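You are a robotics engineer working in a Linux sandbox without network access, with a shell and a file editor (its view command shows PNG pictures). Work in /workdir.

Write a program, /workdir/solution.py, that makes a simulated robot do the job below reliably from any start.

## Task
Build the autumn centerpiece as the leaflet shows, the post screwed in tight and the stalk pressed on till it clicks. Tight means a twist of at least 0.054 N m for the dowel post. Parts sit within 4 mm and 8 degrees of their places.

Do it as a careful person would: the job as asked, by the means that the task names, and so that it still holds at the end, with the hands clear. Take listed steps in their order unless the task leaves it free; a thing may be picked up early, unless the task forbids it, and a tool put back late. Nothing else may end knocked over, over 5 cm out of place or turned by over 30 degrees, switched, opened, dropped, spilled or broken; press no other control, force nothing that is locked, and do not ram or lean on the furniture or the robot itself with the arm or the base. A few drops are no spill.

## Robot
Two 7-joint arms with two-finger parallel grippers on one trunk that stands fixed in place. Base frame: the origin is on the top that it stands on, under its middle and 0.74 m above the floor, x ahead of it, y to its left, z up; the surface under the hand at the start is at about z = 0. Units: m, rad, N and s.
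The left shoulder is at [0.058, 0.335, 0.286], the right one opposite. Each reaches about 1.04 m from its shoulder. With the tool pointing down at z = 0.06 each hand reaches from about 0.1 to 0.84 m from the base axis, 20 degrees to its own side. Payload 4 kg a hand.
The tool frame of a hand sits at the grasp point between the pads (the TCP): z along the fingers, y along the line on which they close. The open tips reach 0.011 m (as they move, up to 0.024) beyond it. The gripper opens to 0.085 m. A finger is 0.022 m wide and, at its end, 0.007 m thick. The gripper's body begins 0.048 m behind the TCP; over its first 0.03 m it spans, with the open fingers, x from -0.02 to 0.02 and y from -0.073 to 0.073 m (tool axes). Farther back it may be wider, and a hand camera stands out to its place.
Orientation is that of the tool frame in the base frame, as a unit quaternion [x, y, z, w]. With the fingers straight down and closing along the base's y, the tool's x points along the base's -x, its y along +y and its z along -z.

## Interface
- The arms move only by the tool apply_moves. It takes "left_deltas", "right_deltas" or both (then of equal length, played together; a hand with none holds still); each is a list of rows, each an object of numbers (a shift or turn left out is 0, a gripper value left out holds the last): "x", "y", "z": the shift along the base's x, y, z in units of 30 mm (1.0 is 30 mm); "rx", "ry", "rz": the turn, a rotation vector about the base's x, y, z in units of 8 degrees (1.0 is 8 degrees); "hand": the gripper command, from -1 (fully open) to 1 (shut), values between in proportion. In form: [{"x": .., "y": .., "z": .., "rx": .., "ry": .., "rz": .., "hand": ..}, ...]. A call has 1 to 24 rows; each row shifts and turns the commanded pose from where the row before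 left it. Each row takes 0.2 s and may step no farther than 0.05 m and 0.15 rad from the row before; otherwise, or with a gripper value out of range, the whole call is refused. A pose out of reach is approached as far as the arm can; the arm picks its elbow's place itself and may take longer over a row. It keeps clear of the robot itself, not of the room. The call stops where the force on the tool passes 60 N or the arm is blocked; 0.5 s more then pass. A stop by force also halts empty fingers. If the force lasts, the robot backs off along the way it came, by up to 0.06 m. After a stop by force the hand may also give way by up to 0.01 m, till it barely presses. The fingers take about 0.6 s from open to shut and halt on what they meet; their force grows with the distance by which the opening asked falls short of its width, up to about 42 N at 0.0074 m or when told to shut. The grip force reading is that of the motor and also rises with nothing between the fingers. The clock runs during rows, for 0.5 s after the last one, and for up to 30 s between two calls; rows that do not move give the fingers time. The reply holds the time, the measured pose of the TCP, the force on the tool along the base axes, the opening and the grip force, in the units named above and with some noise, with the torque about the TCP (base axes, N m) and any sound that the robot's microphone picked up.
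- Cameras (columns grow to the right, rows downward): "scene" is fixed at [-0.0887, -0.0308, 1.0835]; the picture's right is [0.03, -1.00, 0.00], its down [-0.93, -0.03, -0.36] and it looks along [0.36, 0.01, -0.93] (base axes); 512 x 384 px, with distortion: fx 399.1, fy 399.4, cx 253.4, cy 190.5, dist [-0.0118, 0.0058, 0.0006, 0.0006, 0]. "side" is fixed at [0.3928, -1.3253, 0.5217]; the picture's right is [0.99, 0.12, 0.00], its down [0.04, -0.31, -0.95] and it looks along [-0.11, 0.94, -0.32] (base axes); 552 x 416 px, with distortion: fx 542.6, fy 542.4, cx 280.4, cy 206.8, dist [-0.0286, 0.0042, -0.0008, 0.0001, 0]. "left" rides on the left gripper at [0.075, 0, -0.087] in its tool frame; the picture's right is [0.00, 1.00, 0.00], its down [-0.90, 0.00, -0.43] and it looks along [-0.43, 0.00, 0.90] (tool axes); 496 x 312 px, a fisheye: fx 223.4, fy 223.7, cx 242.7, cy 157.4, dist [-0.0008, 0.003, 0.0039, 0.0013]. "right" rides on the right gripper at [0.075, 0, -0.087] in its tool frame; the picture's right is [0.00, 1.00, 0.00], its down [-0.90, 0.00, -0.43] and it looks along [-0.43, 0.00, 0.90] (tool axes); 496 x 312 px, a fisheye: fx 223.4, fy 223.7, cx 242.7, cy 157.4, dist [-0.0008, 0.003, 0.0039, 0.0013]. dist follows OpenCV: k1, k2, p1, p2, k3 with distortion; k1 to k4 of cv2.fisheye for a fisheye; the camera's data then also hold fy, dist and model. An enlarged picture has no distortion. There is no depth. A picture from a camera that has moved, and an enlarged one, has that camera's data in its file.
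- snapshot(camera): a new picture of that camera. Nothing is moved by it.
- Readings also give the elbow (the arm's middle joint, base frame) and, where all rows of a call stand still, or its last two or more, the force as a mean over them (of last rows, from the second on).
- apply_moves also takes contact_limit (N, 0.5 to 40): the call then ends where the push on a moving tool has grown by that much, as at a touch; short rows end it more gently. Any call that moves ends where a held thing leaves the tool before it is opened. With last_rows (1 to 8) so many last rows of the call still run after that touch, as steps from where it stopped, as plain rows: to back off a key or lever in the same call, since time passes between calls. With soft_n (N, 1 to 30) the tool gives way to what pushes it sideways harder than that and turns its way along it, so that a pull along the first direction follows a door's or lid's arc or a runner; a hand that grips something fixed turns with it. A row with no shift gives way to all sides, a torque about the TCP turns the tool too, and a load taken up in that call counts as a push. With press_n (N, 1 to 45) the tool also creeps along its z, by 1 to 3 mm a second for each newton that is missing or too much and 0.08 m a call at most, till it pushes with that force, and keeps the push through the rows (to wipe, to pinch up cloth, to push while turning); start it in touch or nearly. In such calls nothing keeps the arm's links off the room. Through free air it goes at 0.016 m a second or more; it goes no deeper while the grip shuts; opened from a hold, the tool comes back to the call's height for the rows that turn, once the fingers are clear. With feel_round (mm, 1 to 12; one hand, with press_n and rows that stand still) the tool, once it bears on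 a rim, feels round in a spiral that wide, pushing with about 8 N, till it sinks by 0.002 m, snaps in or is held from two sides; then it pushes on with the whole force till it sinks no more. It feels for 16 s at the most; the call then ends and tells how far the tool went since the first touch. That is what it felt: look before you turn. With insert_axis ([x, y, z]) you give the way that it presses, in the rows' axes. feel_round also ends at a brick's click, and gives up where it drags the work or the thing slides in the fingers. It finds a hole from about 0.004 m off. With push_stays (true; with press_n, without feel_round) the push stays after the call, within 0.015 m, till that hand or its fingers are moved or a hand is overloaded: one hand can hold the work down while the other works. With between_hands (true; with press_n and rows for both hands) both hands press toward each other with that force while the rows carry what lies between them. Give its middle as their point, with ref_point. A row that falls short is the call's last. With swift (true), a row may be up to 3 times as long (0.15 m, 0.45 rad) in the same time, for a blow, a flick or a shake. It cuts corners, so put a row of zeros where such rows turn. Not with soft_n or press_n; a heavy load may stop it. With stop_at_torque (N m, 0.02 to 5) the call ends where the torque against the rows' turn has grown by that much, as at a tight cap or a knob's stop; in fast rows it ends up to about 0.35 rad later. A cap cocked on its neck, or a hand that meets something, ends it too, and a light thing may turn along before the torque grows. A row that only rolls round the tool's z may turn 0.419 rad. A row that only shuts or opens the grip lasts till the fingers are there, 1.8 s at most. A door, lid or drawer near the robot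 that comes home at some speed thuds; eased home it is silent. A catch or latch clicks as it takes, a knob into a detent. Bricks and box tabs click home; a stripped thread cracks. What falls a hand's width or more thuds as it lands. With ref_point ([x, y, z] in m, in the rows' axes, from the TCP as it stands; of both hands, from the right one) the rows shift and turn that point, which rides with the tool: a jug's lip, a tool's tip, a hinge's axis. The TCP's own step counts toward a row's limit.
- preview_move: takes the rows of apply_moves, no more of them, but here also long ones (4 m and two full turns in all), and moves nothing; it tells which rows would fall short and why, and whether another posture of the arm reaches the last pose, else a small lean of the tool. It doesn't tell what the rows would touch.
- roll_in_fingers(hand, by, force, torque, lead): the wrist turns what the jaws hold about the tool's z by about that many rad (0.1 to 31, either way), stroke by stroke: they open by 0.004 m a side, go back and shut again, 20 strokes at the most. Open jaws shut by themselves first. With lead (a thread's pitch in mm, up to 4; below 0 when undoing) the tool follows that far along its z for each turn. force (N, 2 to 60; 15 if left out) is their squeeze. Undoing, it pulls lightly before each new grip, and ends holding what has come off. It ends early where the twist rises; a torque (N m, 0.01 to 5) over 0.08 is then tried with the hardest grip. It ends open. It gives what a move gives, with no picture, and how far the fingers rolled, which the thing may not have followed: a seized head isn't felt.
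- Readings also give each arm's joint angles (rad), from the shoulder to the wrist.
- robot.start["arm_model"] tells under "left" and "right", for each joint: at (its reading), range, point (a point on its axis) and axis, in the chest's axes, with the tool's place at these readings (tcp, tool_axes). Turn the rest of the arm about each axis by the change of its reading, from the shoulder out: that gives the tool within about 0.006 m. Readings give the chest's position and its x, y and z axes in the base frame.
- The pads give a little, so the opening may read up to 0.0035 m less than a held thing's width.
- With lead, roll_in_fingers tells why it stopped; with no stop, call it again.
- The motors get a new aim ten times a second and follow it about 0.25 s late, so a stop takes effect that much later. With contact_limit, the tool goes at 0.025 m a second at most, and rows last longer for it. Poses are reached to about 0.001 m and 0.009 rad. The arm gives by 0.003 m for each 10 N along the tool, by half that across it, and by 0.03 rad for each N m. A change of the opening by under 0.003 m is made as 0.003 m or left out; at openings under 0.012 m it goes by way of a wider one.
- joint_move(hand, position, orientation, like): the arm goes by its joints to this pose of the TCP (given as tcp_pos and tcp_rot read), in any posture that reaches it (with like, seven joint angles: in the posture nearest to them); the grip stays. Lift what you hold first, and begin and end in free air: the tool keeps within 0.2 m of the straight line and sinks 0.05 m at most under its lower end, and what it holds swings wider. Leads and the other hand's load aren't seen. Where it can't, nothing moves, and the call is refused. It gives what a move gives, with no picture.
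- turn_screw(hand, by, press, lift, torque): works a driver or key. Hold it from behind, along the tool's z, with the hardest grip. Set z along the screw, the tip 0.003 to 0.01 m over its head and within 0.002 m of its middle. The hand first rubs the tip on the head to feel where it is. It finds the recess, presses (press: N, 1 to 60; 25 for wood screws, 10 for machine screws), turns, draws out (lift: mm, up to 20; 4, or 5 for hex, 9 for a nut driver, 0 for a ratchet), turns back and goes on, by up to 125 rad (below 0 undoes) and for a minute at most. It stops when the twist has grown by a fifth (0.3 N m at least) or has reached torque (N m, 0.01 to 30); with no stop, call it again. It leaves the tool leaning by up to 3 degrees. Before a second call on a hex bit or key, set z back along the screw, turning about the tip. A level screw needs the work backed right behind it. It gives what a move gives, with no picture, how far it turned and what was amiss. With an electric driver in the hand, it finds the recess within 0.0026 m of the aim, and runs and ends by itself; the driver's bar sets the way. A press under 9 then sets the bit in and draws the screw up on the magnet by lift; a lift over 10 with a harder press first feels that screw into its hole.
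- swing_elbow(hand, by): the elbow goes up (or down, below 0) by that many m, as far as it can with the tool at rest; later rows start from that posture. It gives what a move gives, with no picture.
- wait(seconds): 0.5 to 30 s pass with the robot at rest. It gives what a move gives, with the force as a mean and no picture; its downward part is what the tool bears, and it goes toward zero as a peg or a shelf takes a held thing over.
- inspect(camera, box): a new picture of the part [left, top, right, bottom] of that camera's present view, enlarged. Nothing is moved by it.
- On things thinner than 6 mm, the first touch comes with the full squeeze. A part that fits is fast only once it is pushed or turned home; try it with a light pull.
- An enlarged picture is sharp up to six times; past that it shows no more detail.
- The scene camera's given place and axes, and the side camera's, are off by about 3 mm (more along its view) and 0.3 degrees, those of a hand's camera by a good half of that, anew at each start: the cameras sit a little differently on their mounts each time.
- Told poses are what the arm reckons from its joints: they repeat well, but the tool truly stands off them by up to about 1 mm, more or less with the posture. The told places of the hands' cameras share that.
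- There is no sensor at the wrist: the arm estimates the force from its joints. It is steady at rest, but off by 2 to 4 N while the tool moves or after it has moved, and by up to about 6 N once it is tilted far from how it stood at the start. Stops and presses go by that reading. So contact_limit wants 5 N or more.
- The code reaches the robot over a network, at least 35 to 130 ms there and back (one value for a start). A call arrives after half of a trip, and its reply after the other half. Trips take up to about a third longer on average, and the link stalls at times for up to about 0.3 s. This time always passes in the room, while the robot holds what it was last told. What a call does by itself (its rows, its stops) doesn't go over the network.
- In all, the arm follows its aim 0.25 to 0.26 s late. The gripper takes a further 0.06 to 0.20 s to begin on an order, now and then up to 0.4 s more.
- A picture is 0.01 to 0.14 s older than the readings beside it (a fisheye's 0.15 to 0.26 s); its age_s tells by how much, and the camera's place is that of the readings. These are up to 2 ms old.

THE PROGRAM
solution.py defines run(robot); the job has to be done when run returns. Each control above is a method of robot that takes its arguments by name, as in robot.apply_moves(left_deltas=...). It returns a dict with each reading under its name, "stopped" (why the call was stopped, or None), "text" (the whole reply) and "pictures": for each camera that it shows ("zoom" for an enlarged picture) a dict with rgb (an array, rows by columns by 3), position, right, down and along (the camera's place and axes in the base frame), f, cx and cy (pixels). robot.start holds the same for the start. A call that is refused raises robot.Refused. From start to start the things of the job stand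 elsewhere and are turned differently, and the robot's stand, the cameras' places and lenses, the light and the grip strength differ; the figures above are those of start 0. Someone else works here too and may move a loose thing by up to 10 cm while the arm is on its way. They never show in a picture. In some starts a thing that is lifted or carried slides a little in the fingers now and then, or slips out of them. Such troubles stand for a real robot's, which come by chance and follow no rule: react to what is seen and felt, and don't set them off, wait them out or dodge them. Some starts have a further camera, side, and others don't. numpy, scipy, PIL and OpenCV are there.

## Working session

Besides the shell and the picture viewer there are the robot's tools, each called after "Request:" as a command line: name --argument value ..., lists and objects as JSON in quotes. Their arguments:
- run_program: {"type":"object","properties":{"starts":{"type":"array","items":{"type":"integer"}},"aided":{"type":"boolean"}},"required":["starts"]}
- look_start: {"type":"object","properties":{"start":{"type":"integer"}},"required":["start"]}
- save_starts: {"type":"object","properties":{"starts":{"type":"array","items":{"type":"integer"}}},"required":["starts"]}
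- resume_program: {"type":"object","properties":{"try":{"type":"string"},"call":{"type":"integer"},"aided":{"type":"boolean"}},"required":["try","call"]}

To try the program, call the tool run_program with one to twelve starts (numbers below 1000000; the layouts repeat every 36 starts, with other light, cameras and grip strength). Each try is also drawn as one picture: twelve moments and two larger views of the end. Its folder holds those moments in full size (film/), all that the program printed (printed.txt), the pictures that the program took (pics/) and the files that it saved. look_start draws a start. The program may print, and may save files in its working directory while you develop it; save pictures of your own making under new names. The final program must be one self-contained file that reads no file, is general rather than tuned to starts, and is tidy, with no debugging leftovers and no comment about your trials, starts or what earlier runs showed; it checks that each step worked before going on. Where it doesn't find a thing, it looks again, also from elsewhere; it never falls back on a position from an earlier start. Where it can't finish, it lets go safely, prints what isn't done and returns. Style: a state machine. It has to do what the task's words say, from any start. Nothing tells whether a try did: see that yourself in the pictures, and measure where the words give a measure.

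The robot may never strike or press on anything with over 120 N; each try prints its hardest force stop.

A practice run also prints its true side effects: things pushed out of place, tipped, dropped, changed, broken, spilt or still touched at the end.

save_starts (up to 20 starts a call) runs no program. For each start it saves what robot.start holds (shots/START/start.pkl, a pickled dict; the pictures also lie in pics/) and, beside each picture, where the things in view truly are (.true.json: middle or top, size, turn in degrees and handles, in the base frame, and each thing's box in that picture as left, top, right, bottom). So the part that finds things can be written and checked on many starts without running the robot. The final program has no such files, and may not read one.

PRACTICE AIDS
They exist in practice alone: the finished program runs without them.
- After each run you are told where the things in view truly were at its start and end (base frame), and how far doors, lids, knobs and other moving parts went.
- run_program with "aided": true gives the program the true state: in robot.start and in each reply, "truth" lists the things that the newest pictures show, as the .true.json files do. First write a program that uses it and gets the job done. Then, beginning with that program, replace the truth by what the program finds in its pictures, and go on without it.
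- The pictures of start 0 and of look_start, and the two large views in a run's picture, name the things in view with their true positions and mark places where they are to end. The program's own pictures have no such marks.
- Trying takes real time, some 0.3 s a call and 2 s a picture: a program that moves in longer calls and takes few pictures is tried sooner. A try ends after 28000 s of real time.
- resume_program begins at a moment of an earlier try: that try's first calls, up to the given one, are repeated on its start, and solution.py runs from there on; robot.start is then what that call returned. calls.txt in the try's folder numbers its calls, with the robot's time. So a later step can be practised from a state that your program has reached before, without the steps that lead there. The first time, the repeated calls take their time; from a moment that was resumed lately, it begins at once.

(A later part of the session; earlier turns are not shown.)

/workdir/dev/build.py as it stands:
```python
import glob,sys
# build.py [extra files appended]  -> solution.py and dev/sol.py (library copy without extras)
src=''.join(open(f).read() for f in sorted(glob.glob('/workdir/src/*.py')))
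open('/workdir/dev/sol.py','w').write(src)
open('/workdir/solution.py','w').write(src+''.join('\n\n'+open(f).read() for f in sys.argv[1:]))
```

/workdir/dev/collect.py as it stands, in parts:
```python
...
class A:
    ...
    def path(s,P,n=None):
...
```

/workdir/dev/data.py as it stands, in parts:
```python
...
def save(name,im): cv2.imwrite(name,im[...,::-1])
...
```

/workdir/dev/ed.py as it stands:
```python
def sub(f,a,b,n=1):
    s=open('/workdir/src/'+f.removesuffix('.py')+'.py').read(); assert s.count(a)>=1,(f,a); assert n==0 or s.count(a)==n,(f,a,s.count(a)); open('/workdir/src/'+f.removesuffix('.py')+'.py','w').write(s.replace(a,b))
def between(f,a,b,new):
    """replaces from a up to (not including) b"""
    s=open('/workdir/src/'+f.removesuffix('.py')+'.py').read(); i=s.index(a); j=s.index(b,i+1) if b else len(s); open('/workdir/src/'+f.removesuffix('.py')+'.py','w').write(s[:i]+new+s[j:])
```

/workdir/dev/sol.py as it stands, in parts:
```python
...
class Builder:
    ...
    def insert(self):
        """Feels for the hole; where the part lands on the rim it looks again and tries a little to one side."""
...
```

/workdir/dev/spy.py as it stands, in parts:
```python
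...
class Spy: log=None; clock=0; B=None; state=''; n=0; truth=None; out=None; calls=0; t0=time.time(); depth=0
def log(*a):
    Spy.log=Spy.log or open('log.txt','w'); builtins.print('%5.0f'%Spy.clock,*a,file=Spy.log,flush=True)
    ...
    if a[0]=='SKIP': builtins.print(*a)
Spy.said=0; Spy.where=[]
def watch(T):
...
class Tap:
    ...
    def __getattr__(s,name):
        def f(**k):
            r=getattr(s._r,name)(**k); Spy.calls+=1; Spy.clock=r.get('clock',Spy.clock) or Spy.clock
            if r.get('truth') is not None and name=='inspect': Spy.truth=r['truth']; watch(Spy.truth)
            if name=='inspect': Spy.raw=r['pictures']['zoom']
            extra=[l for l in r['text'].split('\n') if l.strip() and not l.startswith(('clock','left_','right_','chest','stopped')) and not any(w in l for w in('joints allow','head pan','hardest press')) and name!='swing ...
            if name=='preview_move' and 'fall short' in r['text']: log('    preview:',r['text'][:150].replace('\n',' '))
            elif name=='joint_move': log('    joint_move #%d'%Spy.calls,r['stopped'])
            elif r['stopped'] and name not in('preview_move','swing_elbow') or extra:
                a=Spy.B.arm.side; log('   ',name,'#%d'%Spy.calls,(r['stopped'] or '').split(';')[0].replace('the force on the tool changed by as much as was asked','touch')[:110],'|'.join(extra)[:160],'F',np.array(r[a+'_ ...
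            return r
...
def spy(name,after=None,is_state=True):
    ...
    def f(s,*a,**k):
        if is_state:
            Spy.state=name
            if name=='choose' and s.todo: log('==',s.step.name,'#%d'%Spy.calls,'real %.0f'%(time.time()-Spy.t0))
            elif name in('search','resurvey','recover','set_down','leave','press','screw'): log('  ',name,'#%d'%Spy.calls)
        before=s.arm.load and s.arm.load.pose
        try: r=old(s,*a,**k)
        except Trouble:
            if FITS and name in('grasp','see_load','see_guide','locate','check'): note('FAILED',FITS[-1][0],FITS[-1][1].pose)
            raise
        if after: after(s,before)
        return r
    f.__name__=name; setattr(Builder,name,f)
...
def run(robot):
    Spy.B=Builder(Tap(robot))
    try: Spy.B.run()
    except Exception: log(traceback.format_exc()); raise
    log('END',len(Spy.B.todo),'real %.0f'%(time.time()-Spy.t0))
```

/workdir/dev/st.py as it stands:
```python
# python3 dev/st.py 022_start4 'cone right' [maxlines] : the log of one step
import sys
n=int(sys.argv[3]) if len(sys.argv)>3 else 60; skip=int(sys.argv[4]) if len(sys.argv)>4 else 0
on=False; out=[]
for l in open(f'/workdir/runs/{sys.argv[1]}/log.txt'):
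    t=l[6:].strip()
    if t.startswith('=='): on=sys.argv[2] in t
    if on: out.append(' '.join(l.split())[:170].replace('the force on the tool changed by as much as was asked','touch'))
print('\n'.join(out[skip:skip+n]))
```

```bash
cd /workdir && python3 - <<'E'
import sys; sys.path.insert(0,'dev')
from ed import *
f='../dev/spy.py'
sub(f,"            r=getattr(s._r,name)(**k);","            if time.time()-Spy.t0>Spy.cap: raise TimeUp()\n            r=getattr(s._r,name)(**k);")
sub(f,"Spy.said=0;","class TimeUp(Exception): pass\nSpy.cap=3900\nSpy.said=0;")
sub(f,"    except Exception: log(traceback","    except TimeUp: log('!!! time is up')\n    except Exception: log(traceback")
sub(f,"TRIES=4\n","TRIES=6\n")
# after-hooks must never break a run
sub(f,"        if after: after(s,before)\n","        try: after and after(s,before)\n        except Exception as e: log('    (hook failed)',name,repr(e))\n")
E
grep -n "TimeUp\|TRIES" dev/spy.py; python3 dev/build.py dev/spy.py && python3 -c "import solution" && cp -r src /tmp/src_024
```

```text
11:class TimeUp(Exception): pass
34:            if time.time()-Spy.t0>Spy.cap: raise TimeUp()
94:TRIES=6
103:    except TimeUp: log('!!! time is up')
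```

Request:
run_program --starts '[3,6,11,12,14,15,16,17,18,19,20,21]' --aided true

```text
start 3: the program ran to its end; ended at 1442 s after 783 calls; force stops 0; side effects: none; picture: runs/024_start3/film.png
truly, at the start (base frame, m): centerpiece plank middle [0.305, -0.094, 0.016], turned 4.0 degrees; large wooden leaf middle [0.345, 0.191, 0.021], turned -90.0 degrees; orange wooden pumpkin middle [0.258, 0.16, 0.03], turned -90.0 degrees; small wooden leaf middle [0.347, -0.321, 0.021], turned -90.0 degrees; lilac wooden pumpkin middle [0.227, -0.298, 0.027], turned 27.0 degrees; cream wooden pumpkin middle [0.377, 0.076, 0.014], turned -75.0 degrees; candle holder middle [0.086, 0.132, 0.016], turned -153.0 degrees; dinner candle middle [0.445, 0.302, 0.063], turned -90.0 degrees; pegged pine cone middle [0.381, 0.305, 0.044], turned -27.0 degrees; candle holder middle [0.396, -0.465, 0.025], turned -16.0 degrees; dinner candle middle [0.445, -0.43, 0.063], turned -90.0 degrees; pegged pine cone middle [0.435, -0.299, 0.044], turned -12.0 degrees; red silk dahlia middle [0.255, 0.302, 0.04], turned -90.0 degrees; yellow silk dahlia middle [0.113, -0.424, 0.031], turned -71.0 degrees; pink silk dahlia middle [0.241, -0.486, 0.04], turned 100.0 degrees; dowel post middle [0.445, 0.23, 0.078], turned -90.0 degrees
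truly, at the end (base frame, m): centerpiece plank middle [0.302, -0.095, 0.016], turned 4.0 degrees; large wooden leaf middle [0.302, -0.08, 0.033], turned -176.0 degrees; orange wooden pumpkin middle [0.302, -0.081, 0.057], turned 76.0 degrees; small wooden leaf middle [0.302, -0.081, 0.08], turned -176.0 degrees; lilac wooden pumpkin middle [0.301, -0.081, 0.1], turned 1.0 degrees; cream wooden pumpkin middle [0.301, -0.08, 0.132], turned -103.0 degrees; candle holder middle [0.43, -0.086, 0.037], turned -153.0 degrees; dinner candle middle [0.43, -0.086, 0.089], turned -146.0 degrees; pegged pine cone middle [0.372, -0.058, 0.048], turned 6.0 degrees; candle holder middle [0.175, -0.104, 0.037], turned 151.0 degrees; dinner candle middle [0.175, -0.104, 0.089], turned 13.0 degrees; pegged pine cone middle [0.228, -0.069, 0.048], turned 46.0 degrees; red silk dahlia middle [0.244, -0.14, 0.046], turned 121.0 degrees; yellow silk dahlia middle [0.305, -0.142, 0.046], turned -82.0 degrees; pink silk dahlia middle [0.365, -0.132, 0.046], turned 150.0 degrees; dowel post middle [0.301, -0.08, 0.09], turned -146.0 degrees

start 6: the program ran to its end; ended at 1467 s after 815 calls; force stops 0; side effects: none; picture: runs/024_start6/film.png
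truly, at the start (base frame, m): centerpiece plank middle [0.309, -0.019, 0.016], turned 44.0 degrees; large wooden leaf middle [0.345, 0.241, 0.021], turned -90.0 degrees; orange wooden pumpkin middle [0.258, 0.21, 0.03], turned -90.0 degrees; small wooden leaf middle [0.347, -0.271, 0.021], turned -90.0 degrees; lilac wooden pumpkin middle [0.139, -0.261, 0.018], turned 161.0 degrees; cream wooden pumpkin middle [0.41, 0.22, 0.023], turned 15.0 degrees; candle holder middle [0.108, 0.172, 0.016], turned -8.0 degrees; dinner candle middle [0.445, 0.352, 0.063], turned -90.0 degrees; pegged pine cone middle [0.518, 0.376, 0.035], turned -1.0 degrees; candle holder middle [0.384, -0.371, 0.025], turned -100.0 degrees; dinner candle middle [0.445, -0.38, 0.063], turned -90.0 degrees; pegged pine cone middle [0.473, -0.287, 0.044], turned -130.0 degrees; red silk dahlia middle [0.255, 0.352, 0.04], turned -90.0 degrees; yellow silk dahlia middle [0.211, -0.351, 0.04], turned 18.0 degrees; pink silk dahlia middle [0.061, -0.459, 0.031], turned 136.0 degrees; dowel post middle [0.445, 0.28, 0.078], turned -90.0 degrees
truly, at the end (base frame, m): centerpiece plank middle [0.309, -0.02, 0.016], turned 44.0 degrees; large wooden leaf middle [0.299, -0.009, 0.033], turned -137.0 degrees; orange wooden pumpkin middle [0.298, -0.009, 0.057], turned 28.0 degrees; small wooden leaf middle [0.299, -0.008, 0.08], turned -136.0 degrees; lilac wooden pumpkin middle [0.299, -0.01, 0.1], turned 158.0 degrees; cream wooden pumpkin middle [0.299, -0.01, 0.132], turned -30.0 degrees; candle holder middle [0.402, 0.068, 0.037], turned 81.0 degrees; dinner candle middle [0.403, 0.067, 0.089], turned -121.0 degrees; pegged pine cone middle [0.339, 0.053, 0.048], turned 102.0 degrees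; candle holder middle [0.216, -0.108, 0.037], turned -3.0 degrees; dinner candle middle [0.216, -0.107, 0.089], turned -17.0 degrees; pegged pine cone middle [0.235, -0.047, 0.048], turned 57.0 degrees; red silk dahlia middle [0.292, -0.091, 0.046], turned 163.0 degrees; yellow silk dahlia middle [0.342, -0.054, 0.046], turned -38.0 degrees; pink silk dahlia middle [0.38, -0.008, 0.046], turned -113.0 degrees; dowel post middle [0.299, -0.009, 0.09], turned -95.0 degrees

start 11: the program ran to its end; ended at 1279 s after 730 calls; force stops 0; side effects: none; picture: runs/024_start11/film.png
truly, at the start (base frame, m): centerpiece plank middle [0.268, -0.001, 0.016], turned -36.0 degrees; large wooden leaf middle [0.345, 0.291, 0.021], turned -90.0 degrees; orange wooden pumpkin middle [0.25, 0.324, 0.03], turned -98.0 degrees; small wooden leaf middle [0.347, -0.221, 0.021], turned -90.0 degrees; lilac wooden pumpkin middle [0.055, -0.207, 0.018], turned 149.0 degrees; cream wooden pumpkin middle [0.419, 0.282, 0.023], turned -134.0 degrees; candle holder middle [0.251, 0.431, 0.025], turned -70.0 degrees; dinner candle middle [0.445, 0.402, 0.063], turned -90.0 degrees; pegged pine cone middle [0.317, 0.421, 0.044], turned -104.0 degrees; candle holder middle [0.438, -0.423, 0.017], turned 0.0 degrees; dinner candle middle [0.445, -0.33, 0.063], turned -90.0 degrees; pegged pine cone middle [0.499, -0.356, 0.035], turned -96.0 degrees; red silk dahlia middle [0.146, 0.253, 0.031], turned 141.0 degrees; yellow silk dahlia middle [0.252, -0.28, 0.04], turned -90.0 degrees; pink silk dahlia middle [0.212, -0.353, 0.04], turned 174.0 degrees; dowel post middle [0.445, 0.33, 0.078], turned -90.0 degrees
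truly, at the end (base frame, m): centerpiece plank middle [0.269, -0.001, 0.016], turned -36.0 degrees; large wooden leaf middle [0.279, 0.011, 0.033], turned 144.0 degrees; orange wooden pumpkin middle [0.278, 0.012, 0.057], turned -89.0 degrees; small wooden leaf middle [0.277, 0.012, 0.08], turned -37.0 degrees; lilac wooden pumpkin middle [0.278, 0.012, 0.1], turned 32.0 degrees; cream wooden pumpkin middle [0.277, 0.011, 0.132], turned -157.0 degrees; candle holder middle [0.166, 0.074, 0.037], turned -121.0 degrees; dinner candle middle [0.165, 0.075, 0.089], turned -179.0 degrees; pegged pine cone middle [0.23, 0.068, 0.048], turned 123.0 degrees; candle holder middle [0.373, -0.076, 0.037], turned 139.0 degrees; dinner candle middle [0.373, -0.076, 0.089], turned -36.0 degrees; pegged pine cone middle [0.346, -0.017, 0.048], turned -118.0 degrees; red silk dahlia middle [0.197, 0.002, 0.046], turned 52.0 degrees; yellow silk dahlia middle [0.241, -0.04, 0.046], turned 99.0 degrees; pink silk dahlia middle [0.294, -0.069, 0.046], turned 122.0 degrees; dowel post middle [0.278, 0.012, 0.09], turned -140.0 degrees

start 12: the program ran to its end; ended at 1373 s after 816 calls; force stops 0; side effects: none; picture: runs/024_start12/film.png
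truly, at the start (base frame, m): centerpiece plank middle [0.25, -0.111, 0.016], turned 160.0 degrees; large wooden leaf middle [0.295, 0.141, 0.021], turned -90.0 degrees; orange wooden pumpkin middle [0.075, 0.073, 0.021], turned 175.0 degrees; small wooden leaf middle [0.297, -0.371, 0.021], turned -90.0 degrees; lilac wooden pumpkin middle [0.165, -0.326, 0.027], turned 57.0 degrees; cream wooden pumpkin middle [0.371, 0.079, 0.023], turned -14.0 degrees; candle holder middle [0.201, 0.145, 0.025], turned 145.0 degrees; dinner candle middle [0.395, 0.252, 0.063], turned -90.0 degrees; pegged pine cone middle [0.34, 0.278, 0.044], turned -143.0 degrees; candle holder middle [0.277, -0.513, 0.025], turned -176.0 degrees; dinner candle middle [0.395, -0.48, 0.063], turned -90.0 degrees; pegged pine cone middle [0.603, -0.408, 0.021], turned 85.0 degrees; red silk dahlia middle [0.096, 0.158, 0.031], turned 55.0 degrees; yellow silk dahlia middle [0.069, -0.427, 0.031], turned 72.0 degrees; pink silk dahlia middle [0.162, -0.506, 0.04], turned -21.0 degrees; dowel post middle [0.395, 0.18, 0.078], turned -90.0 degrees
truly, at the end (base frame, m): centerpiece plank middle [0.25, -0.111, 0.016], turned 160.0 degrees; large wooden leaf middle [0.245, -0.126, 0.033], turned 159.0 degrees; orange wooden pumpkin middle [0.245, -0.125, 0.057], turned 167.0 degrees; small wooden leaf middle [0.244, -0.125, 0.08], turned -20.0 degrees; lilac wooden pumpkin middle [0.245, -0.125, 0.1], turned 75.0 degrees; cream wooden pumpkin middle [0.244, -0.125, 0.132], turned -102.0 degrees; candle holder middle [0.13, -0.067, 0.037], turned 147.0 degrees; dinner candle middle [0.131, -0.068, 0.089], turned -125.0 degrees; pegged pine cone middle [0.171, -0.116, 0.048], turned 99.0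 degrees; candle holder middle [0.37, -0.155, 0.037], turned -129.0 degrees; dinner candle middle [0.37, -0.155, 0.089], turned -28.0 degrees; pegged pine cone middle [0.307, -0.166, 0.048], turned 86.0 degrees; red silk dahlia middle [0.32, -0.094, 0.046], turned 36.0 degrees; yellow silk dahlia middle [0.266, -0.067, 0.046], turned -120.0 degrees; pink silk dahlia middle [0.207, -0.053, 0.046], turned -179.0 degrees; dowel post middle [0.245, -0.125, 0.09], turned -136.0 degrees

start 14: the program ran to its end; ended at 1384 s after 756 calls; force stops 0; side effects: none; picture: runs/024_start14/film.png
truly, at the start (base frame, m): centerpiece plank middle [0.305, 0.091, 0.016], turned 173.0 degrees; large wooden leaf middle [0.345, 0.291, 0.021], turned -90.0 degrees; orange wooden pumpkin middle [0.251, 0.294, 0.03], turned 131.0 degrees; small wooden leaf middle [0.347, -0.221, 0.021], turned -90.0 degrees; lilac wooden pumpkin middle [0.128, -0.173, 0.018], turned 171.0 degrees; cream wooden pumpkin middle [0.541, 0.358, 0.014], turned 89.0 degrees; candle holder middle [0.075, 0.222, 0.016], turned 73.0 degrees; dinner candle middle [0.445, 0.402, 0.063], turned -90.0 degrees; pegged pine cone middle [0.378, 0.427, 0.044], turned 117.0 degrees; candle holder middle [0.288, -0.289, 0.025], turned -65.0 degrees; dinner candle middle [0.445, -0.33, 0.063], turned -90.0 degrees; pegged pine cone middle [0.44, -0.235, 0.044], turned -90.0 degrees; red silk dahlia middle [0.255, 0.402, 0.04], turned -90.0 degrees; yellow silk dahlia middle [0.155, -0.356, 0.031], turned -136.0 degrees; pink silk dahlia middle [0.238, -0.378, 0.04], turned 174.0 degrees; dowel post middle [0.445, 0.33, 0.078], turned -90.0 degrees
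truly, at the end (base frame, m): centerpiece plank middle [0.305, 0.091, 0.016], turned 173.0 degrees; large wooden leaf middle [0.304, 0.077, 0.033], turned 173.0 degrees; orange wooden pumpkin middle [0.303, 0.077, 0.057], turned 125.0 degrees; small wooden leaf middle [0.302, 0.076, 0.08], turned -7.0 degrees; lilac wooden pumpkin middle [0.304, 0.076, 0.1], turned 99.0 degrees; cream wooden pumpkin middle [0.304, 0.076, 0.132], turned 36.0 degrees; candle holder middle [0.179, 0.107, 0.037], turned 112.0 degrees; dinner candle middle [0.179, 0.106, 0.089], turned 165.0 degrees; pegged pine cone middle [0.23, 0.068, 0.048], turned -122.0 degrees; candle holder middle [0.433, 0.075, 0.037], turned -10.0 degrees; dinner candle middle [0.433, 0.076, 0.089], turned -75.0 degrees; pegged pine cone middle [0.372, 0.05, 0.048], turned 173.0 degrees; red silk dahlia middle [0.37, 0.123, 0.046], turned -60.0 degrees; yellow silk dahlia middle [0.311, 0.138, 0.046], turned -16.0 degrees; pink silk dahlia middle [0.251, 0.138, 0.046], turned -6.0 degrees; dowel post middle [0.303, 0.076, 0.09], turned -120.0 degrees

start 15: the program ran to its end; ended at 1274 s after 723 calls; force stops 0; side effects: none; picture: runs/024_start15/film.png
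truly, at the start (base frame, m): centerpiece plank middle [0.263, -0.076, 0.016], turned -94.0 degrees; large wooden leaf middle [0.345, 0.191, 0.021], turned -90.0 degrees; orange wooden pumpkin middle [0.234, 0.199, 0.03], turned 161.0 degrees; small wooden leaf middle [0.347, -0.321, 0.021], turned -90.0 degrees; lilac wooden pumpkin middle [0.142, -0.28, 0.018], turned -90.0 degrees; cream wooden pumpkin middle [0.432, 0.126, 0.023], turned -86.0 degrees; candle holder middle [0.142, 0.156, 0.016], turned -90.0 degrees; dinner candle middle [0.445, 0.302, 0.063], turned -90.0 degrees; pegged pine cone middle [0.391, 0.316, 0.044], turned 17.0 degrees; candle holder middle [0.29, -0.374, 0.025], turned 100.0 degrees; dinner candle middle [0.445, -0.43, 0.063], turned -90.0 degrees; pegged pine cone middle [0.411, -0.353, 0.044], turned -28.0 degrees; red silk dahlia middle [0.255, 0.302, 0.04], turned -90.0 degrees; yellow silk dahlia middle [0.169, -0.392, 0.031], turned 176.0 degrees; pink silk dahlia middle [0.22, -0.458, 0.04], turned -118.0 degrees; dowel post middle [0.445, 0.23, 0.078], turned -90.0 degrees
truly, at the end (base frame, m): centerpiece plank middle [0.263, -0.076, 0.016], turned -94.0 degrees; large wooden leaf middle [0.277, -0.078, 0.033], turned 87.0 degrees; orange wooden pumpkin middle [0.278, -0.077, 0.057], turned -92.0 degrees; small wooden leaf middle [0.278, -0.077, 0.08], turned 86.0 degrees; lilac wooden pumpkin middle [0.278, -0.076, 0.1], turned -34.0 degrees; cream wooden pumpkin middle [0.278, -0.077, 0.132], turned -128.0 degrees; candle holder middle [0.273, 0.051, 0.037], turned -72.0 degrees; dinner candle middle [0.273, 0.051, 0.089], turned -147.0 degrees; pegged pine cone middle [0.3, -0.007, 0.048], turned -152.0 degrees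; candle holder middle [0.254, -0.203, 0.037], turned 133.0 degrees; dinner candle middle [0.254, -0.203, 0.089], turned -27.0 degrees; pegged pine cone middle [0.289, -0.15, 0.048], turned -123.0 degrees; red silk dahlia middle [0.228, -0.013, 0.046], turned -12.0 degrees; yellow silk dahlia middle [0.216, -0.072, 0.046], turned -9.0 degrees; pink silk dahlia middle [0.219, -0.132, 0.046], turned 50.0 degrees; dowel post middle [0.278, -0.077, 0.09], turned -131.0 degrees

start 16: the program ran to its end; ended at 1296 s after 701 calls; force stops 0; side effects: none; picture: runs/024_start16/film.png
truly, at the start (base frame, m): centerpiece plank middle [0.272, 0.039, 0.016], turned -90.0 degrees; large wooden leaf middle [0.345, 0.291, 0.021], turned -90.0 degrees; orange wooden pumpkin middle [0.258, 0.26, 0.03], turned -90.0 degrees; small wooden leaf middle [0.347, -0.221, 0.021], turned -90.0 degrees; lilac wooden pumpkin middle [0.133, -0.204, 0.018], turned -94.0 degrees; cream wooden pumpkin middle [0.486, 0.268, 0.023], turned 6.0 degrees; candle holder middle [0.113, 0.206, 0.016], turned 142.0 degrees; dinner candle middle [0.445, 0.402, 0.063], turned -90.0 degrees; pegged pine cone middle [0.427, 0.259, 0.044], turned -95.0 degrees; candle holder middle [0.474, -0.23, 0.025], turned -137.0 degrees; dinner candle middle [0.445, -0.33, 0.063], turned -90.0 degrees; pegged pine cone middle [0.27, -0.222, 0.044], turned -23.0 degrees; red silk dahlia middle [0.255, 0.402, 0.04], turned -90.0 degrees; yellow silk dahlia middle [0.246, -0.375, 0.04], turned -47.0 degrees; pink silk dahlia middle [0.16, -0.328, 0.031], turned 173.0 degrees; dowel post middle [0.445, 0.33, 0.078], turned -90.0 degrees
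truly, at the end (base frame, m): centerpiece plank middle [0.272, 0.039, 0.016], turned -90.0 degrees; large wooden leaf middle [0.287, 0.04, 0.033], turned -90.0 degrees; orange wooden pumpkin middle [0.287, 0.039, 0.057], turned -106.0 degrees; small wooden leaf middle [0.287, 0.04, 0.08], turned -91.0 degrees; lilac wooden pumpkin middle [0.287, 0.039, 0.1], turned -73.0 degrees; cream wooden pumpkin middle [0.287, 0.039, 0.132], turned -129.0 degrees; candle holder middle [0.273, 0.167, 0.037], turned -113.0 degrees; dinner candle middle [0.274, 0.167, 0.089], turned -135.0 degrees; pegged pine cone middle [0.304, 0.111, 0.048], turned -87.0 degrees; candle holder middle [0.272, -0.089, 0.037], turned -84.0 degrees; dinner candle middle [0.272, -0.088, 0.089], turned -60.0 degrees; pegged pine cone middle [0.304, -0.033, 0.048], turned -136.0 degrees; red silk dahlia middle [0.233, 0.1, 0.046], turned -15.0 degrees; yellow silk dahlia middle [0.225, 0.04, 0.046], turned 140.0 degrees; pink silk dahlia middle [0.232, -0.021, 0.046], turned 120.0 degrees; dowel post middle [0.287, 0.039, 0.09], turned -105.0 degrees

start 17: the program ran to its end; ended at 1439 s after 760 calls; force stops 0; side effects: none; picture: runs/024_start17/film.png
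truly, at the start (base frame, m): centerpiece plank middle [0.242, -0.048, 0.016], turned 21.0 degrees; large wooden leaf middle [0.345, 0.191, 0.021], turned -90.0 degrees; orange wooden pumpkin middle [0.135, 0.125, 0.021], turned 49.0 degrees; small wooden leaf middle [0.347, -0.321, 0.021], turned -90.0 degrees; lilac wooden pumpkin middle [0.152, -0.242, 0.018], turned -120.0 degrees; cream wooden pumpkin middle [0.44, 0.16, 0.023], turned -90.0 degrees; candle holder middle [0.252, 0.23, 0.025], turned -90.0 degrees; dinner candle middle [0.445, 0.302, 0.063], turned -90.0 degrees; pegged pine cone middle [0.366, 0.334, 0.044], turned 12.0 degrees; candle holder middle [0.368, -0.525, 0.017], turned -178.0 degrees; dinner candle middle [0.445, -0.43, 0.063], turned -90.0 degrees; pegged pine cone middle [0.499, -0.343, 0.035], turned 75.0 degrees; red silk dahlia middle [0.123, 0.223, 0.031], turned 6.0 degrees; yellow silk dahlia middle [0.05, -0.422, 0.031], turned 41.0 degrees; pink silk dahlia middle [0.242, -0.435, 0.04], turned -31.0 degrees; dowel post middle [0.445, 0.23, 0.078], turned -90.0 degrees
truly, at the end (base frame, m): centerpiece plank middle [0.242, -0.048, 0.016], turned 21.0 degrees; large wooden leaf middle [0.238, -0.033, 0.033], turned -160.0 degrees; orange wooden pumpkin middle [0.236, -0.033, 0.057], turned 92.0 degrees; small wooden leaf middle [0.236, -0.034, 0.08], turned 19.0 degrees; lilac wooden pumpkin middle [0.237, -0.033, 0.1], turned -145.0 degrees; cream wooden pumpkin middle [0.237, -0.033, 0.132], turned -138.0 degrees; candle holder middle [0.362, -0.002, 0.037], turned -94.0 degrees; dinner candle middle [0.362, -0.002, 0.089], turned -114.0 degrees; pegged pine cone middle [0.366, 0.334, 0.044], turned 13.0 degrees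; candle holder middle [0.123, -0.094, 0.037], turned 71.0 degrees; dinner candle middle [0.123, -0.093, 0.089], turned 59.0 degrees; pegged pine cone middle [0.54, -0.302, 0.021], turned -13.0 degrees; red silk dahlia middle [0.2, -0.107, 0.046], turned -101.0 degrees; yellow silk dahlia middle [0.259, -0.091, 0.046], turned 85.0 degrees; pink silk dahlia middle [0.314, -0.063, 0.046], turned -11.0 degrees; dowel post middle [0.236, -0.034, 0.09], turned -111.0 degrees
SKIP cone at cone left
SKIP cone at cone right

start 18: the program ran to its end; ended at 1266 s after 716 calls; force stops 0; side effects: none; picture: runs/024_start18/film.png
truly, at the start (base frame, m): centerpiece plank middle [0.308, -0.213, 0.016], turned 145.0 degrees; large wooden leaf middle [0.345, 0.091, 0.021], turned -90.0 degrees; orange wooden pumpkin middle [0.258, 0.06, 0.03], turned -90.0 degrees; small wooden leaf middle [0.347, -0.421, 0.021], turned -90.0 degrees; lilac wooden pumpkin middle [0.102, -0.44, 0.018], turned -89.0 degrees; cream wooden pumpkin middle [0.455, 0.075, 0.023], turned 53.0 degrees; candle holder middle [0.252, 0.13, 0.025], turned -90.0 degrees; dinner candle middle [0.445, 0.202, 0.063], turned -90.0 degrees; pegged pine cone middle [0.307, 0.211, 0.044], turned -98.0 degrees; candle holder middle [0.308, -0.544, 0.025], turned 60.0 degrees; dinner candle middle [0.445, -0.53, 0.063], turned -90.0 degrees; pegged pine cone middle [0.442, -0.581, 0.044], turned -69.0 degrees; red silk dahlia middle [0.116, 0.032, 0.031], turned 25.0 degrees; yellow silk dahlia middle [0.035, -0.489, 0.031], turned 31.0 degrees; pink silk dahlia middle [0.131, -0.63, 0.031], turned 31.0 degrees; dowel post middle [0.445, 0.13, 0.078], turned -90.0 degrees
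truly, at the end (base frame, m): centerpiece plank middle [0.308, -0.213, 0.016], turned 145.0 degrees; large wooden leaf middle [0.298, -0.226, 0.033], turned -34.0 degrees; orange wooden pumpkin middle [0.3, -0.226, 0.057], turned -171.0 degrees; small wooden leaf middle [0.298, -0.225, 0.08], turned -34.0 degrees; lilac wooden pumpkin middle [0.3, -0.226, 0.1], turned -77.0 degrees; cream wooden pumpkin middle [0.299, -0.225, 0.132], turned -69.0 degrees; candle holder middle [0.203, -0.141, 0.037], turned -57.0 degrees; dinner candle middle [0.204, -0.141, 0.089], turned 168.0 degrees; pegged pine cone middle [0.23, -0.199, 0.048], turned 91.0 degrees; candle holder middle [0.414, -0.286, 0.037], turned 40.0 degrees; dinner candle middle [0.414, -0.286, 0.089], turned -72.0 degrees; pegged pine cone middle [0.349, -0.28, 0.048], turned -22.0 degrees; red silk dahlia middle [0.38, -0.215, 0.046], turned 65.0 degrees; yellow silk dahlia middle [0.334, -0.174, 0.046], turned 177.0 degrees; pink silk dahlia middle [0.28, -0.145, 0.046], turned -78.0 degrees; dowel post middle [0.299, -0.226, 0.09], turned -113.0 degrees
SKIP stalk at post

start 19: the program ran to its end; ended at 1220 s after 682 calls; force stops 0; side effects: none; picture: runs/024_start19/film.png
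truly, at the start (base frame, m): centerpiece plank middle [0.292, -0.073, 0.016], turned 152.0 degrees; large wooden leaf middle [0.345, 0.191, 0.021], turned -90.0 degrees; orange wooden pumpkin middle [0.053, 0.176, 0.021], turned 71.0 degrees; small wooden leaf middle [0.347, -0.321, 0.021], turned -90.0 degrees; lilac wooden pumpkin middle [0.213, -0.314, 0.027], turned 96.0 degrees; cream wooden pumpkin middle [0.444, 0.146, 0.023], turned -168.0 degrees; candle holder middle [0.219, 0.125, 0.025], turned -85.0 degrees; dinner candle middle [0.445, 0.302, 0.063], turned -90.0 degrees; pegged pine cone middle [0.296, 0.334, 0.044], turned -179.0 degrees; candle holder middle [0.522, -0.317, 0.017], turned 91.0 degrees; dinner candle middle [0.445, -0.43, 0.063], turned -90.0 degrees; pegged pine cone middle [0.418, -0.265, 0.035], turned 160.0 degrees; red silk dahlia middle [0.252, 0.21, 0.04], turned 100.0 degrees; yellow silk dahlia middle [0.157, -0.504, 0.031], turned 57.0 degrees; pink silk dahlia middle [0.219, -0.424, 0.04], turned 109.0 degrees; dowel post middle [0.445, 0.23, 0.078], turned -90.0 degrees
truly, at the end (base frame, m): centerpiece plank middle [0.291, -0.073, 0.016], turned 152.0 degrees; large wooden leaf middle [0.285, -0.086, 0.033], turned 153.0 degrees; orange wooden pumpkin middle [0.284, -0.087, 0.057], turned -76.0 degrees; small wooden leaf middle [0.283, -0.086, 0.08], turned -29.0 degrees; lilac wooden pumpkin middle [0.285, -0.087, 0.1], turned 77.0 degrees; cream wooden pumpkin middle [0.285, -0.087, 0.132], turned 155.0 degrees; candle holder middle [0.178, -0.013, 0.037], turned -46.0 degrees; dinner candle middle [0.178, -0.014, 0.089], turned -156.0 degrees; pegged pine cone middle [0.213, -0.068, 0.048], turned 92.0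 degrees; candle holder middle [0.405, -0.134, 0.037], turned -13.0 degrees; dinner candle middle [0.405, -0.134, 0.089], turned -51.0 degrees; pegged pine cone middle [0.34, -0.136, 0.048], turned 148.0 degrees; red silk dahlia middle [0.363, -0.067, 0.046], turned 93.0 degrees; yellow silk dahlia middle [0.314, -0.032, 0.046], turned 179.0 degrees; pink silk dahlia middle [0.257, -0.01, 0.046], turned -77.0 degrees; dowel post middle [0.284, -0.087, 0.09], turned -140.0 degrees

start 20: the program ran to its end; ended at 1252 s after 704 calls; force stops 0; side effects: none; picture: runs/024_start20/film.png
truly, at the start (base frame, m): centerpiece plank middle [0.272, -0.187, 0.016], turned -88.0 degrees; large wooden leaf middle [0.345, 0.091, 0.021], turned -90.0 degrees; orange wooden pumpkin middle [0.13, 0.017, 0.021], turned 155.0 degrees; small wooden leaf middle [0.347, -0.421, 0.021], turned -90.0 degrees; lilac wooden pumpkin middle [0.077, -0.428, 0.018], turned -101.0 degrees; cream wooden pumpkin middle [0.409, 0.072, 0.023], turned -2.0 degrees; candle holder middle [0.252, 0.13, 0.025], turned -90.0 degrees; dinner candle middle [0.445, 0.202, 0.063], turned -90.0 degrees; pegged pine cone middle [0.265, 0.032, 0.044], turned -109.0 degrees; candle holder middle [0.352, -0.534, 0.025], turned 117.0 degrees; dinner candle middle [0.445, -0.53, 0.063], turned -90.0 degrees; pegged pine cone middle [0.499, -0.513, 0.035], turned 173.0 degrees; red silk dahlia middle [0.155, 0.107, 0.031], turned -97.0 degrees; yellow silk dahlia middle [0.082, -0.542, 0.031], turned 37.0 degrees; pink silk dahlia middle [0.229, -0.569, 0.04], turned 44.0 degrees; dowel post middle [0.445, 0.13, 0.078], turned -90.0 degrees
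truly, at the end (base frame, m): centerpiece plank middle [0.272, -0.187, 0.016], turned -88.0 degrees; large wooden leaf middle [0.287, -0.186, 0.033], turned -88.0 degrees; orange wooden pumpkin middle [0.287, -0.186, 0.057], turned -150.0 degrees; small wooden leaf middle [0.287, -0.188, 0.08], turned 92.0 degrees; lilac wooden pumpkin middle [0.287, -0.187, 0.1], turned 52.0 degrees; cream wooden pumpkin middle [0.287, -0.187, 0.132], turned -30.0 degrees; candle holder middle [0.269, -0.06, 0.037], turned -44.0 degrees; dinner candle middle [0.27, -0.06, 0.089], turned -133.0 degrees; pegged pine cone middle [0.302, -0.114, 0.048], turned -63.0 degrees; candle holder middle [0.276, -0.315, 0.037], turned -168.0 degrees; dinner candle middle [0.276, -0.314, 0.089], turned -43.0 degrees; pegged pine cone middle [0.306, -0.258, 0.048], turned 107.0 degrees; red silk dahlia middle [0.231, -0.128, 0.046], turned 25.0 degrees; yellow silk dahlia middle [0.225, -0.188, 0.046], turned -75.0 degrees; pink silk dahlia middle [0.235, -0.249, 0.046], turned 106.0 degrees; dowel post middle [0.287, -0.187, 0.09], turned -117.0 degrees

start 21: the program ran to its end; ended at 1338 s after 736 calls; force stops 0; side effects: none; picture: runs/024_start21/film.png
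truly, at the start (base frame, m): centerpiece plank middle [0.292, -0.157, 0.016], turned 16.0 degrees; large wooden leaf middle [0.345, 0.091, 0.021], turned -90.0 degrees; orange wooden pumpkin middle [0.254, 0.103, 0.03], turned -120.0 degrees; small wooden leaf middle [0.347, -0.421, 0.021], turned -90.0 degrees; lilac wooden pumpkin middle [0.212, -0.4, 0.027], turned -60.0 degrees; cream wooden pumpkin middle [0.402, 0.076, 0.023], turned -95.0 degrees; candle holder middle [0.106, 0.011, 0.016], turned -130.0 degrees; dinner candle middle [0.445, 0.202, 0.063], turned -90.0 degrees; pegged pine cone middle [0.393, 0.213, 0.044], turned 64.0 degrees; candle holder middle [0.283, -0.422, 0.025], turned -64.0 degrees; dinner candle middle [0.445, -0.53, 0.063], turned -90.0 degrees; pegged pine cone middle [0.486, -0.454, 0.044], turned 50.0 degrees; red silk dahlia middle [0.255, 0.202, 0.04], turned -90.0 degrees; yellow silk dahlia middle [0.252, -0.48, 0.04], turned -90.0 degrees; pink silk dahlia middle [0.081, -0.51, 0.031], turned -132.0 degrees; dowel post middle [0.445, 0.13, 0.078], turned -90.0 degrees
truly, at the end (base frame, m): centerpiece plank middle [0.291, -0.157, 0.016], turned 16.0 degrees; large wooden leaf middle [0.288, -0.142, 0.033], turned -164.0 degrees; orange wooden pumpkin middle [0.288, -0.142, 0.057], turned -147.0 degrees; small wooden leaf middle [0.286, -0.142, 0.08], turned 15.0 degrees; lilac wooden pumpkin middle [0.287, -0.142, 0.1], turned -8.0 degrees; cream wooden pumpkin middle [0.288, -0.143, 0.132], turned -99.0 degrees; candle holder middle [0.415, -0.12, 0.037], turned -98.0 degrees; dinner candle middle [0.414, -0.121, 0.089], turned -109.0 degrees; pegged pine cone middle [0.351, -0.106, 0.048], turned -122.0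 degrees; candle holder middle [0.169, -0.192, 0.037], turned -26.0 degrees; dinner candle middle [0.169, -0.192, 0.089], turned 13.0 degrees; pegged pine cone middle [0.213, -0.146, 0.048], turned -142.0 degrees; red silk dahlia middle [0.245, -0.212, 0.046], turned 106.0 degrees; yellow silk dahlia middle [0.305, -0.201, 0.046], turned -74.0 degrees; pink silk dahlia middle [0.36, -0.178, 0.046], turned -48.0 degrees; dowel post middle [0.287, -0.142, 0.09], turned -132.0 degrees
```

```bash
cd /workdir && python3 dev/sum.py 024
```

```text
# 3 1442 END 0 real 2248
    orange | carry: STOP: the held thing left the tool; ~pumpkin
    stalk | press: has slipped
# 6 1467 END 0 real 2316
    post | carry: STOP: the held thing left the tool; ~post x2; grasp: STOP: the held thing left the tool; grasp: the fingers missed the post
    large leaf | ~pumpkin
    orange | locate: is not where it was
    stalk | grasp: STOP: touch
# 11 1279 END 0 real 2113
    holder right | insert: is not seen in the fingers
# 12 1373 END 0 real 2225
    orange | ~dahlia
    small leaf | insert: has turned in the fingers; lower: sticks on its way down x5
# 14 1384 END 0 real 2271
    cone right | ~cone; grasp: has moved; locate: is not where it was
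    holder left | insert: is not seen in the fingers x2
# 15 1274 END 0 real 2112
    orange | locate: is not where it was
# 16 1296 END 0 real 2080
    stalk | carry: the right arm fell short by 0.023 m; recover: it found no way there
# 17 1439 END 0 real 2406
    stalk | carry: the right arm fell short by 0.022 m
    cone left | ~cone; grasp: has moved; locate: is not where it was; plan: no grip on was found x5; SKIP cone at cone left
    cone right | plan: no grip on was found x7; SKIP cone at cone right
    holder right | grasp: STOP: the held thing left the tool
# 18 1266 END 0 real 2171
    stalk | plan: no grip on was found x7; SKIP stalk at post
# 19 1220 END 0 real 2008
# 20 1252 END 0 real 2094
# 21 1338 END 0 real 2214
    orange | grasp: STOP: the held thing left the tool
```

```bash
cd /workdir && python3 dev/st.py 024_start17 'cone left' 40; echo; python3 dev/st.py 024_start17 'cone right' 8; echo; python3 dev/st.py 024_start18 'stalk' 14; head -20 runs/024_start18/log.txt | cut -c1-120
```

```text
662 == cone at cone left #318 real 1147
675 locate cone pics [82, 83] 1.24(1.22)+0.97 err [ 0.3 0.5 -0.1] tilt 0/0
675 plan right tilt 20 price 0.3 w 42 cost 0.7+1.9 open 57 drop 0 #328
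689 ~~ moved pegged pine cone [ 499.0 -343.0 35.0] -> [ 540.0 -302.0 21.0] tilt 0 108 yaw 75.0 -13.0
689 FAILED cone pics [85] 0.21(0.21)+0.00 err [-42.5 -43.0 13.9] tilt 0/108
689 !!! grasp: the cone has moved
689 recover #331
692 == cone at cone left #333 real 1192
698 FAILED cone pics [86, 87] 1.14(1.04)+0.91 err [-0.1 -0.7 0.3] tilt 107/108
698 !!! locate: the cone is not where it was
698 recover #339
708 == cone at cone left #341 real 1228
714 locate cone pics [89, 90] 1.24(1.24)+0.90 err [ 0.0 0.5 -1.0] tilt 109/108
714 !!! plan: no grip on the cone was found
714 recover #347
726 == cone at cone left #349 real 1274
732 locate cone pics [92, 93] 1.21(1.19)+0.91 err [ 0.2 0.4 -0.7] tilt 108/108
732 !!! plan: no grip on the cone was found
732 recover #355
745 == cone at cone left #357 real 1318
751 locate cone pics [95, 96] 1.23(1.23)+0.91 err [ 0.2 0.1 -0.5] tilt 108/108
751 !!! plan: no grip on the cone was found
751 recover #363
762 == cone at cone left #365 real 1357
768 locate cone pics [98, 99] 1.22(1.22)+0.90 err [ 0.1 0.2 -0.8] tilt 108/108
768 !!! plan: no grip on the cone was found
768 recover #371
780 == cone at cone left #373 real 1404
786 locate cone pics [101, 102] 1.24(1.23)+0.91 err [ 0.2 0.2 -0.6] tilt 108/108
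786 !!! plan: no grip on the cone was found
786 recover #379
797 !!! SKIP cone at cone left

797 == cone at cone right #381 real 1453
803 locate cone pics [104, 105] 1.24(1.23)+0.90 err [ 0.3 0.7 -1.3] tilt 109/108
803 !!! plan: no grip on the cone was found
803 recover #387
814 == cone at cone right #389 real 1491
820 locate cone pics [107, 108] 1.23(1.22)+0.91 err [-0.0 0.1 -0.6] tilt 108/108
820 !!! plan: no grip on the cone was found
820 recover #395

549 == stalk at post #276 real 1009
566 locate stalk pics [73, 74] 1.01(0.94)+0.96 at [ 275.3 -485.9 16.8] tilt 93
566 !!! plan: no grip on the stalk was found
566 recover #286
577 == stalk at post #288 real 1051
583 locate stalk pics [76, 77] 1.12(0.96)+0.96 at [ 275.5 -485.8 16.6] tilt 94
583 !!! plan: no grip on the stalk was found
583 recover #294
594 == stalk at post #296 real 1085
600 locate stalk pics [79, 80] 1.28(1.13)+0.97 at [ 275.2 -486.0 16.2] tilt 94
600 !!! plan: no grip on the stalk was found
600 recover #302
612 == stalk at post #304 real 1123
618 locate stalk pics [82, 83] 1.21(1.06)+0.96 at [ 275.4 -486.1 16.6] tilt 94
   82     survey post 1.08 err [-0.3 -1.0 -1.1] tilt 1/0
   82     survey large leaf 1.72 err [-1.1 -1.2  3.1] tilt 0/0
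   82     survey orange pumpkin 1.83 err [-0.6 -0.2  3.2] tilt 0/0
   82     survey small leaf 1.58 err [-0.3  0.8 -2.1] tilt 1/0
   82     survey lilac pumpkin 1.86 err [-0.9  0.8 -1.1] tilt 0/0
   82     survey cream pumpkin 1.52 err [-1.7 -1.4  0.7] tilt 1/0
   82     survey stalk 1.47 at [ 277.9 -485.4   16.1] tilt 94
   82     survey cone 1.54 err [-0.7  2.5 -0.7] tilt 0/0
   82     survey cone 1.45 err [-0.5 -0.3  0.0] tilt 1/0
   82     survey holder 1.40 err [-0.8  1.3 -2.1] tilt 0/0
   82     survey holder 1.24 err [-1.1 -1.3 -1.3] tilt 0/0
   82     survey yellow dahlia 1.61 err [-1.3  0.5  0.9] tilt 1/0
   82     survey red dahlia 1.24 err [0.3 0.3 4.9] tilt 0/0
   82     survey pink dahlia 1.60 err [-0.1  2.0  0.7] tilt 3/0
   82     survey candle 1.72 err [-0.7 -1.2 -0.0] tilt 0/0
   82     survey candle 1.56 err [-0.7  1.7 -0.1] tilt 0/0
   82     missing [] cast [ -4.0  -2.7 -28.3   0.0] [-2.2 -1.0  0.2  0.0]
   82 == post at post #35 real 346
   92     locate post pics [14, 15] 0.84(0.68)+0.50 err [-0.6  0.2 -1.1] tilt 0/0
   92     plan left  tilt 0 price 0.0 w 10 cost 0.0+0.1 open 26 drop 0 #44
```

```bash
cd /workdir && cat dev/rv.py; cat dev/t10.py; cat dev/t7.py
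```

```text
# viewer for rec.pkl
import sys,os; sys.path.insert(0,'/workdir/dev')
from vt import *
KINDS['plank']=PLANK
import glob
def rundir(r):
    return r if os.path.isdir(r) else sorted(glob.glob(f'/workdir/runs/{r}*'))[-1]
def records(r):
    out=[]
    with open(rundir(r)+'/rec.pkl','rb') as f:
        while True:
            try: out.append(pickle.load(f))
            except Exception: break
    return out
class Rec:
    def __init__(s,r):
        R=records(r); s.pics={v['n']:v for v in R if v['type']=='pic'}; s.fits=[v for v in R if v['type']=='fit']; s.cache={}
    def __getitem__(s,n):
        if n not in s.cache:
            v=s.pics[n]; d=dict(v['pic']); d['rgb']=cv2.imdecode(v['png'],1)
            P=Picture(d,Pose(*v['camera']),Pose(*v['tool']),v['width'],v['focus'],v['load'] and Part(KINDS[v['load'][0]],Pose(*v['load'][1])),v.get('cast',0.0))
            P.raw=d['rgb']; P.v=v; P.n=n; s.cache[n]=P
        return s.cache[n]
    def room(s,n):
        v=s.pics[n]; r=Room(); r.trays={k:Pose(*t) for k,t in v['trays'].items()}; r.plank=v['plank'] and Pose(*v['plank']); r.leaflet=Pose(*v['leaflet']) if isinstance(v['leaflet'],tuple) else v['leaflet'] and Pose([r.trays['left'].p[0]+0.165,v['leaflet'],0])
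        r.built=[Part(KINDS[k],Pose(*p)) for k,p in v['built']]; r.loose=[Part(KINDS[k],Pose(*p)) for k,p in v.get('loose',[])]; return r
    def shown(s,n,marks=True):
        P=s[n]; im=P.raw.copy()
        if marks:
            for f in s.fits:
                if n in f['pics'] and (marks=='all' or n==f['pics'][-1] or len(f['pics'])<=2): draw(im,P,edges_of(KINDS[f['kind']],Pose(*f['pose']),P))
        cv2.putText(im,'%d %s %s'%(n,P.v['state'],P.v['step']),(3,22),0,0.7,(255,255,0),2); return im
if __name__=='__main__':
    R=Rec(sys.argv[1]); ns=[]
    for a in sys.argv[2].split(','): ns+=list(range(int(a.split('-')[0]),int(a.split('-')[-1])+1))
    cols=int(sys.argv[3]) if len(sys.argv)>3 else min(len(ns),4)
    sheet([R.shown(n,len(sys.argv)<5) for n in ns],cols,w=min(640,1600//cols))
# offline: new-load search on every first in-hand picture
import sys; sys.path.insert(0,'/workdir/dev')
from rv import *
import time
for r in sys.argv[1:]:
    R=Rec(r); out=[]
    for n,v in R.pics.items():
        if v['state']=='grasp' and v['load'] and not KINDS[v['load'][0]].flat and n<135:
            view=R[n]; kind=view.load.kind; t=time.time()
            a=find_held(kind,view.load.pose,view,False); b=find_held(kind,view.load.pose,view,True)
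            if b.score!=a.score: out.append('%d %s %.2f->%.2f turned %.0f tilt %.0f/%s'%(n,kind.name,a.score,b.score,np.degrees(np.arccos(a.pose.axis@b.pose.axis)),np.degrees(np.arccos(b.pose.axis[2])),[t['tilt'] for t in v['truth'] if np.linalg.norm(t['centre']-view.load.middle)<0.03]))
            R.cache.clear()
    print(r,out,'%.1f'%(time.time()-t),flush=True)
from t6 import *
ST=pickle.load(open('stalks.pkl','rb'))
KIT=[LARGE_LEAF,SMALL_LEAF,ORANGE,LILAC,CREAM,STALK,CONE,HOLDER,RED,YELLOW,PINK,CANDLE]
def job(run):
    Ps,off=calibrated(run); T=truth_of(Ps); t0=time.time(); out=[]
    room=Room(); room.trays={s:find_tray(s,Ps).pose for s in('left','right')}; room.plank=find_plank(Ps).pose; room.leaflet_y=find_leaflet(room,Ps)
    for k in KIT:
        tr=[(np.array(t['centre']),t['tilt']) for t in T if NAMES.get(t['name']) is k] or [(ST[run],90)]
        for sp in spots(k,Ps,room)[:len(tr)+2]:
            f=fit_at(k,sp,Ps,room); m=Part(k,f.pose).middle; c,tl=min(tr,key=lambda q:np.linalg.norm(q[0]-m))
            P=sp.picture; u=P.project(m); im=cv2.getRectSubPix(over(P,k,f.pose,s=2),(240,240),(float(2*u[0]),float(2*u[1]))); cv2.putText(im,'%s %s %.2f'%(run[9:],k.name[:8],f.score),(3,14),0,0.45,(255,255,0),1)
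            out.append(dict(run=run,kind=k.name,strength=sp.strength,support=f.support,fill=f.fill,score=f.score,err=(m-c)*1000,tilt=np.degrees(np.arccos(f.pose.axis[2])),true_tilt=tl,im=im,n=len(tr),pose=(f.pose.p,f.pose.axes)))
    print(run,'%.0fs'%(time.time()-t0),flush=True); return out
if __name__=='__main__':
    from multiprocessing import Pool
    cv2.setNumThreads(1)
    R=sum(Pool(2).map(job,[os.path.basename(r) for r in sorted(glob.glob('/workdir/runs/013_*'))][:int(sys.argv[1])]),[]); pickle.dump(R,open('t7.pkl','wb'))
```

```bash
cd /workdir && python3 dev/rv.py 024_start17 88-91 4 && cp m.png m0.png && python3 dev/rv.py 024_start18 72-75 4 && python3 - <<'E'
from PIL import Image
a=Image.open('/workdir/m0.png'); b=Image.open('/workdir/m.png'); c=Image.new('RGB',(a.width,a.height+b.height)); c.paste(a,(0,0)); c.paste(b,(0,a.height)); c.save('/workdir/m.png')
E
```

```text
(no output)
```

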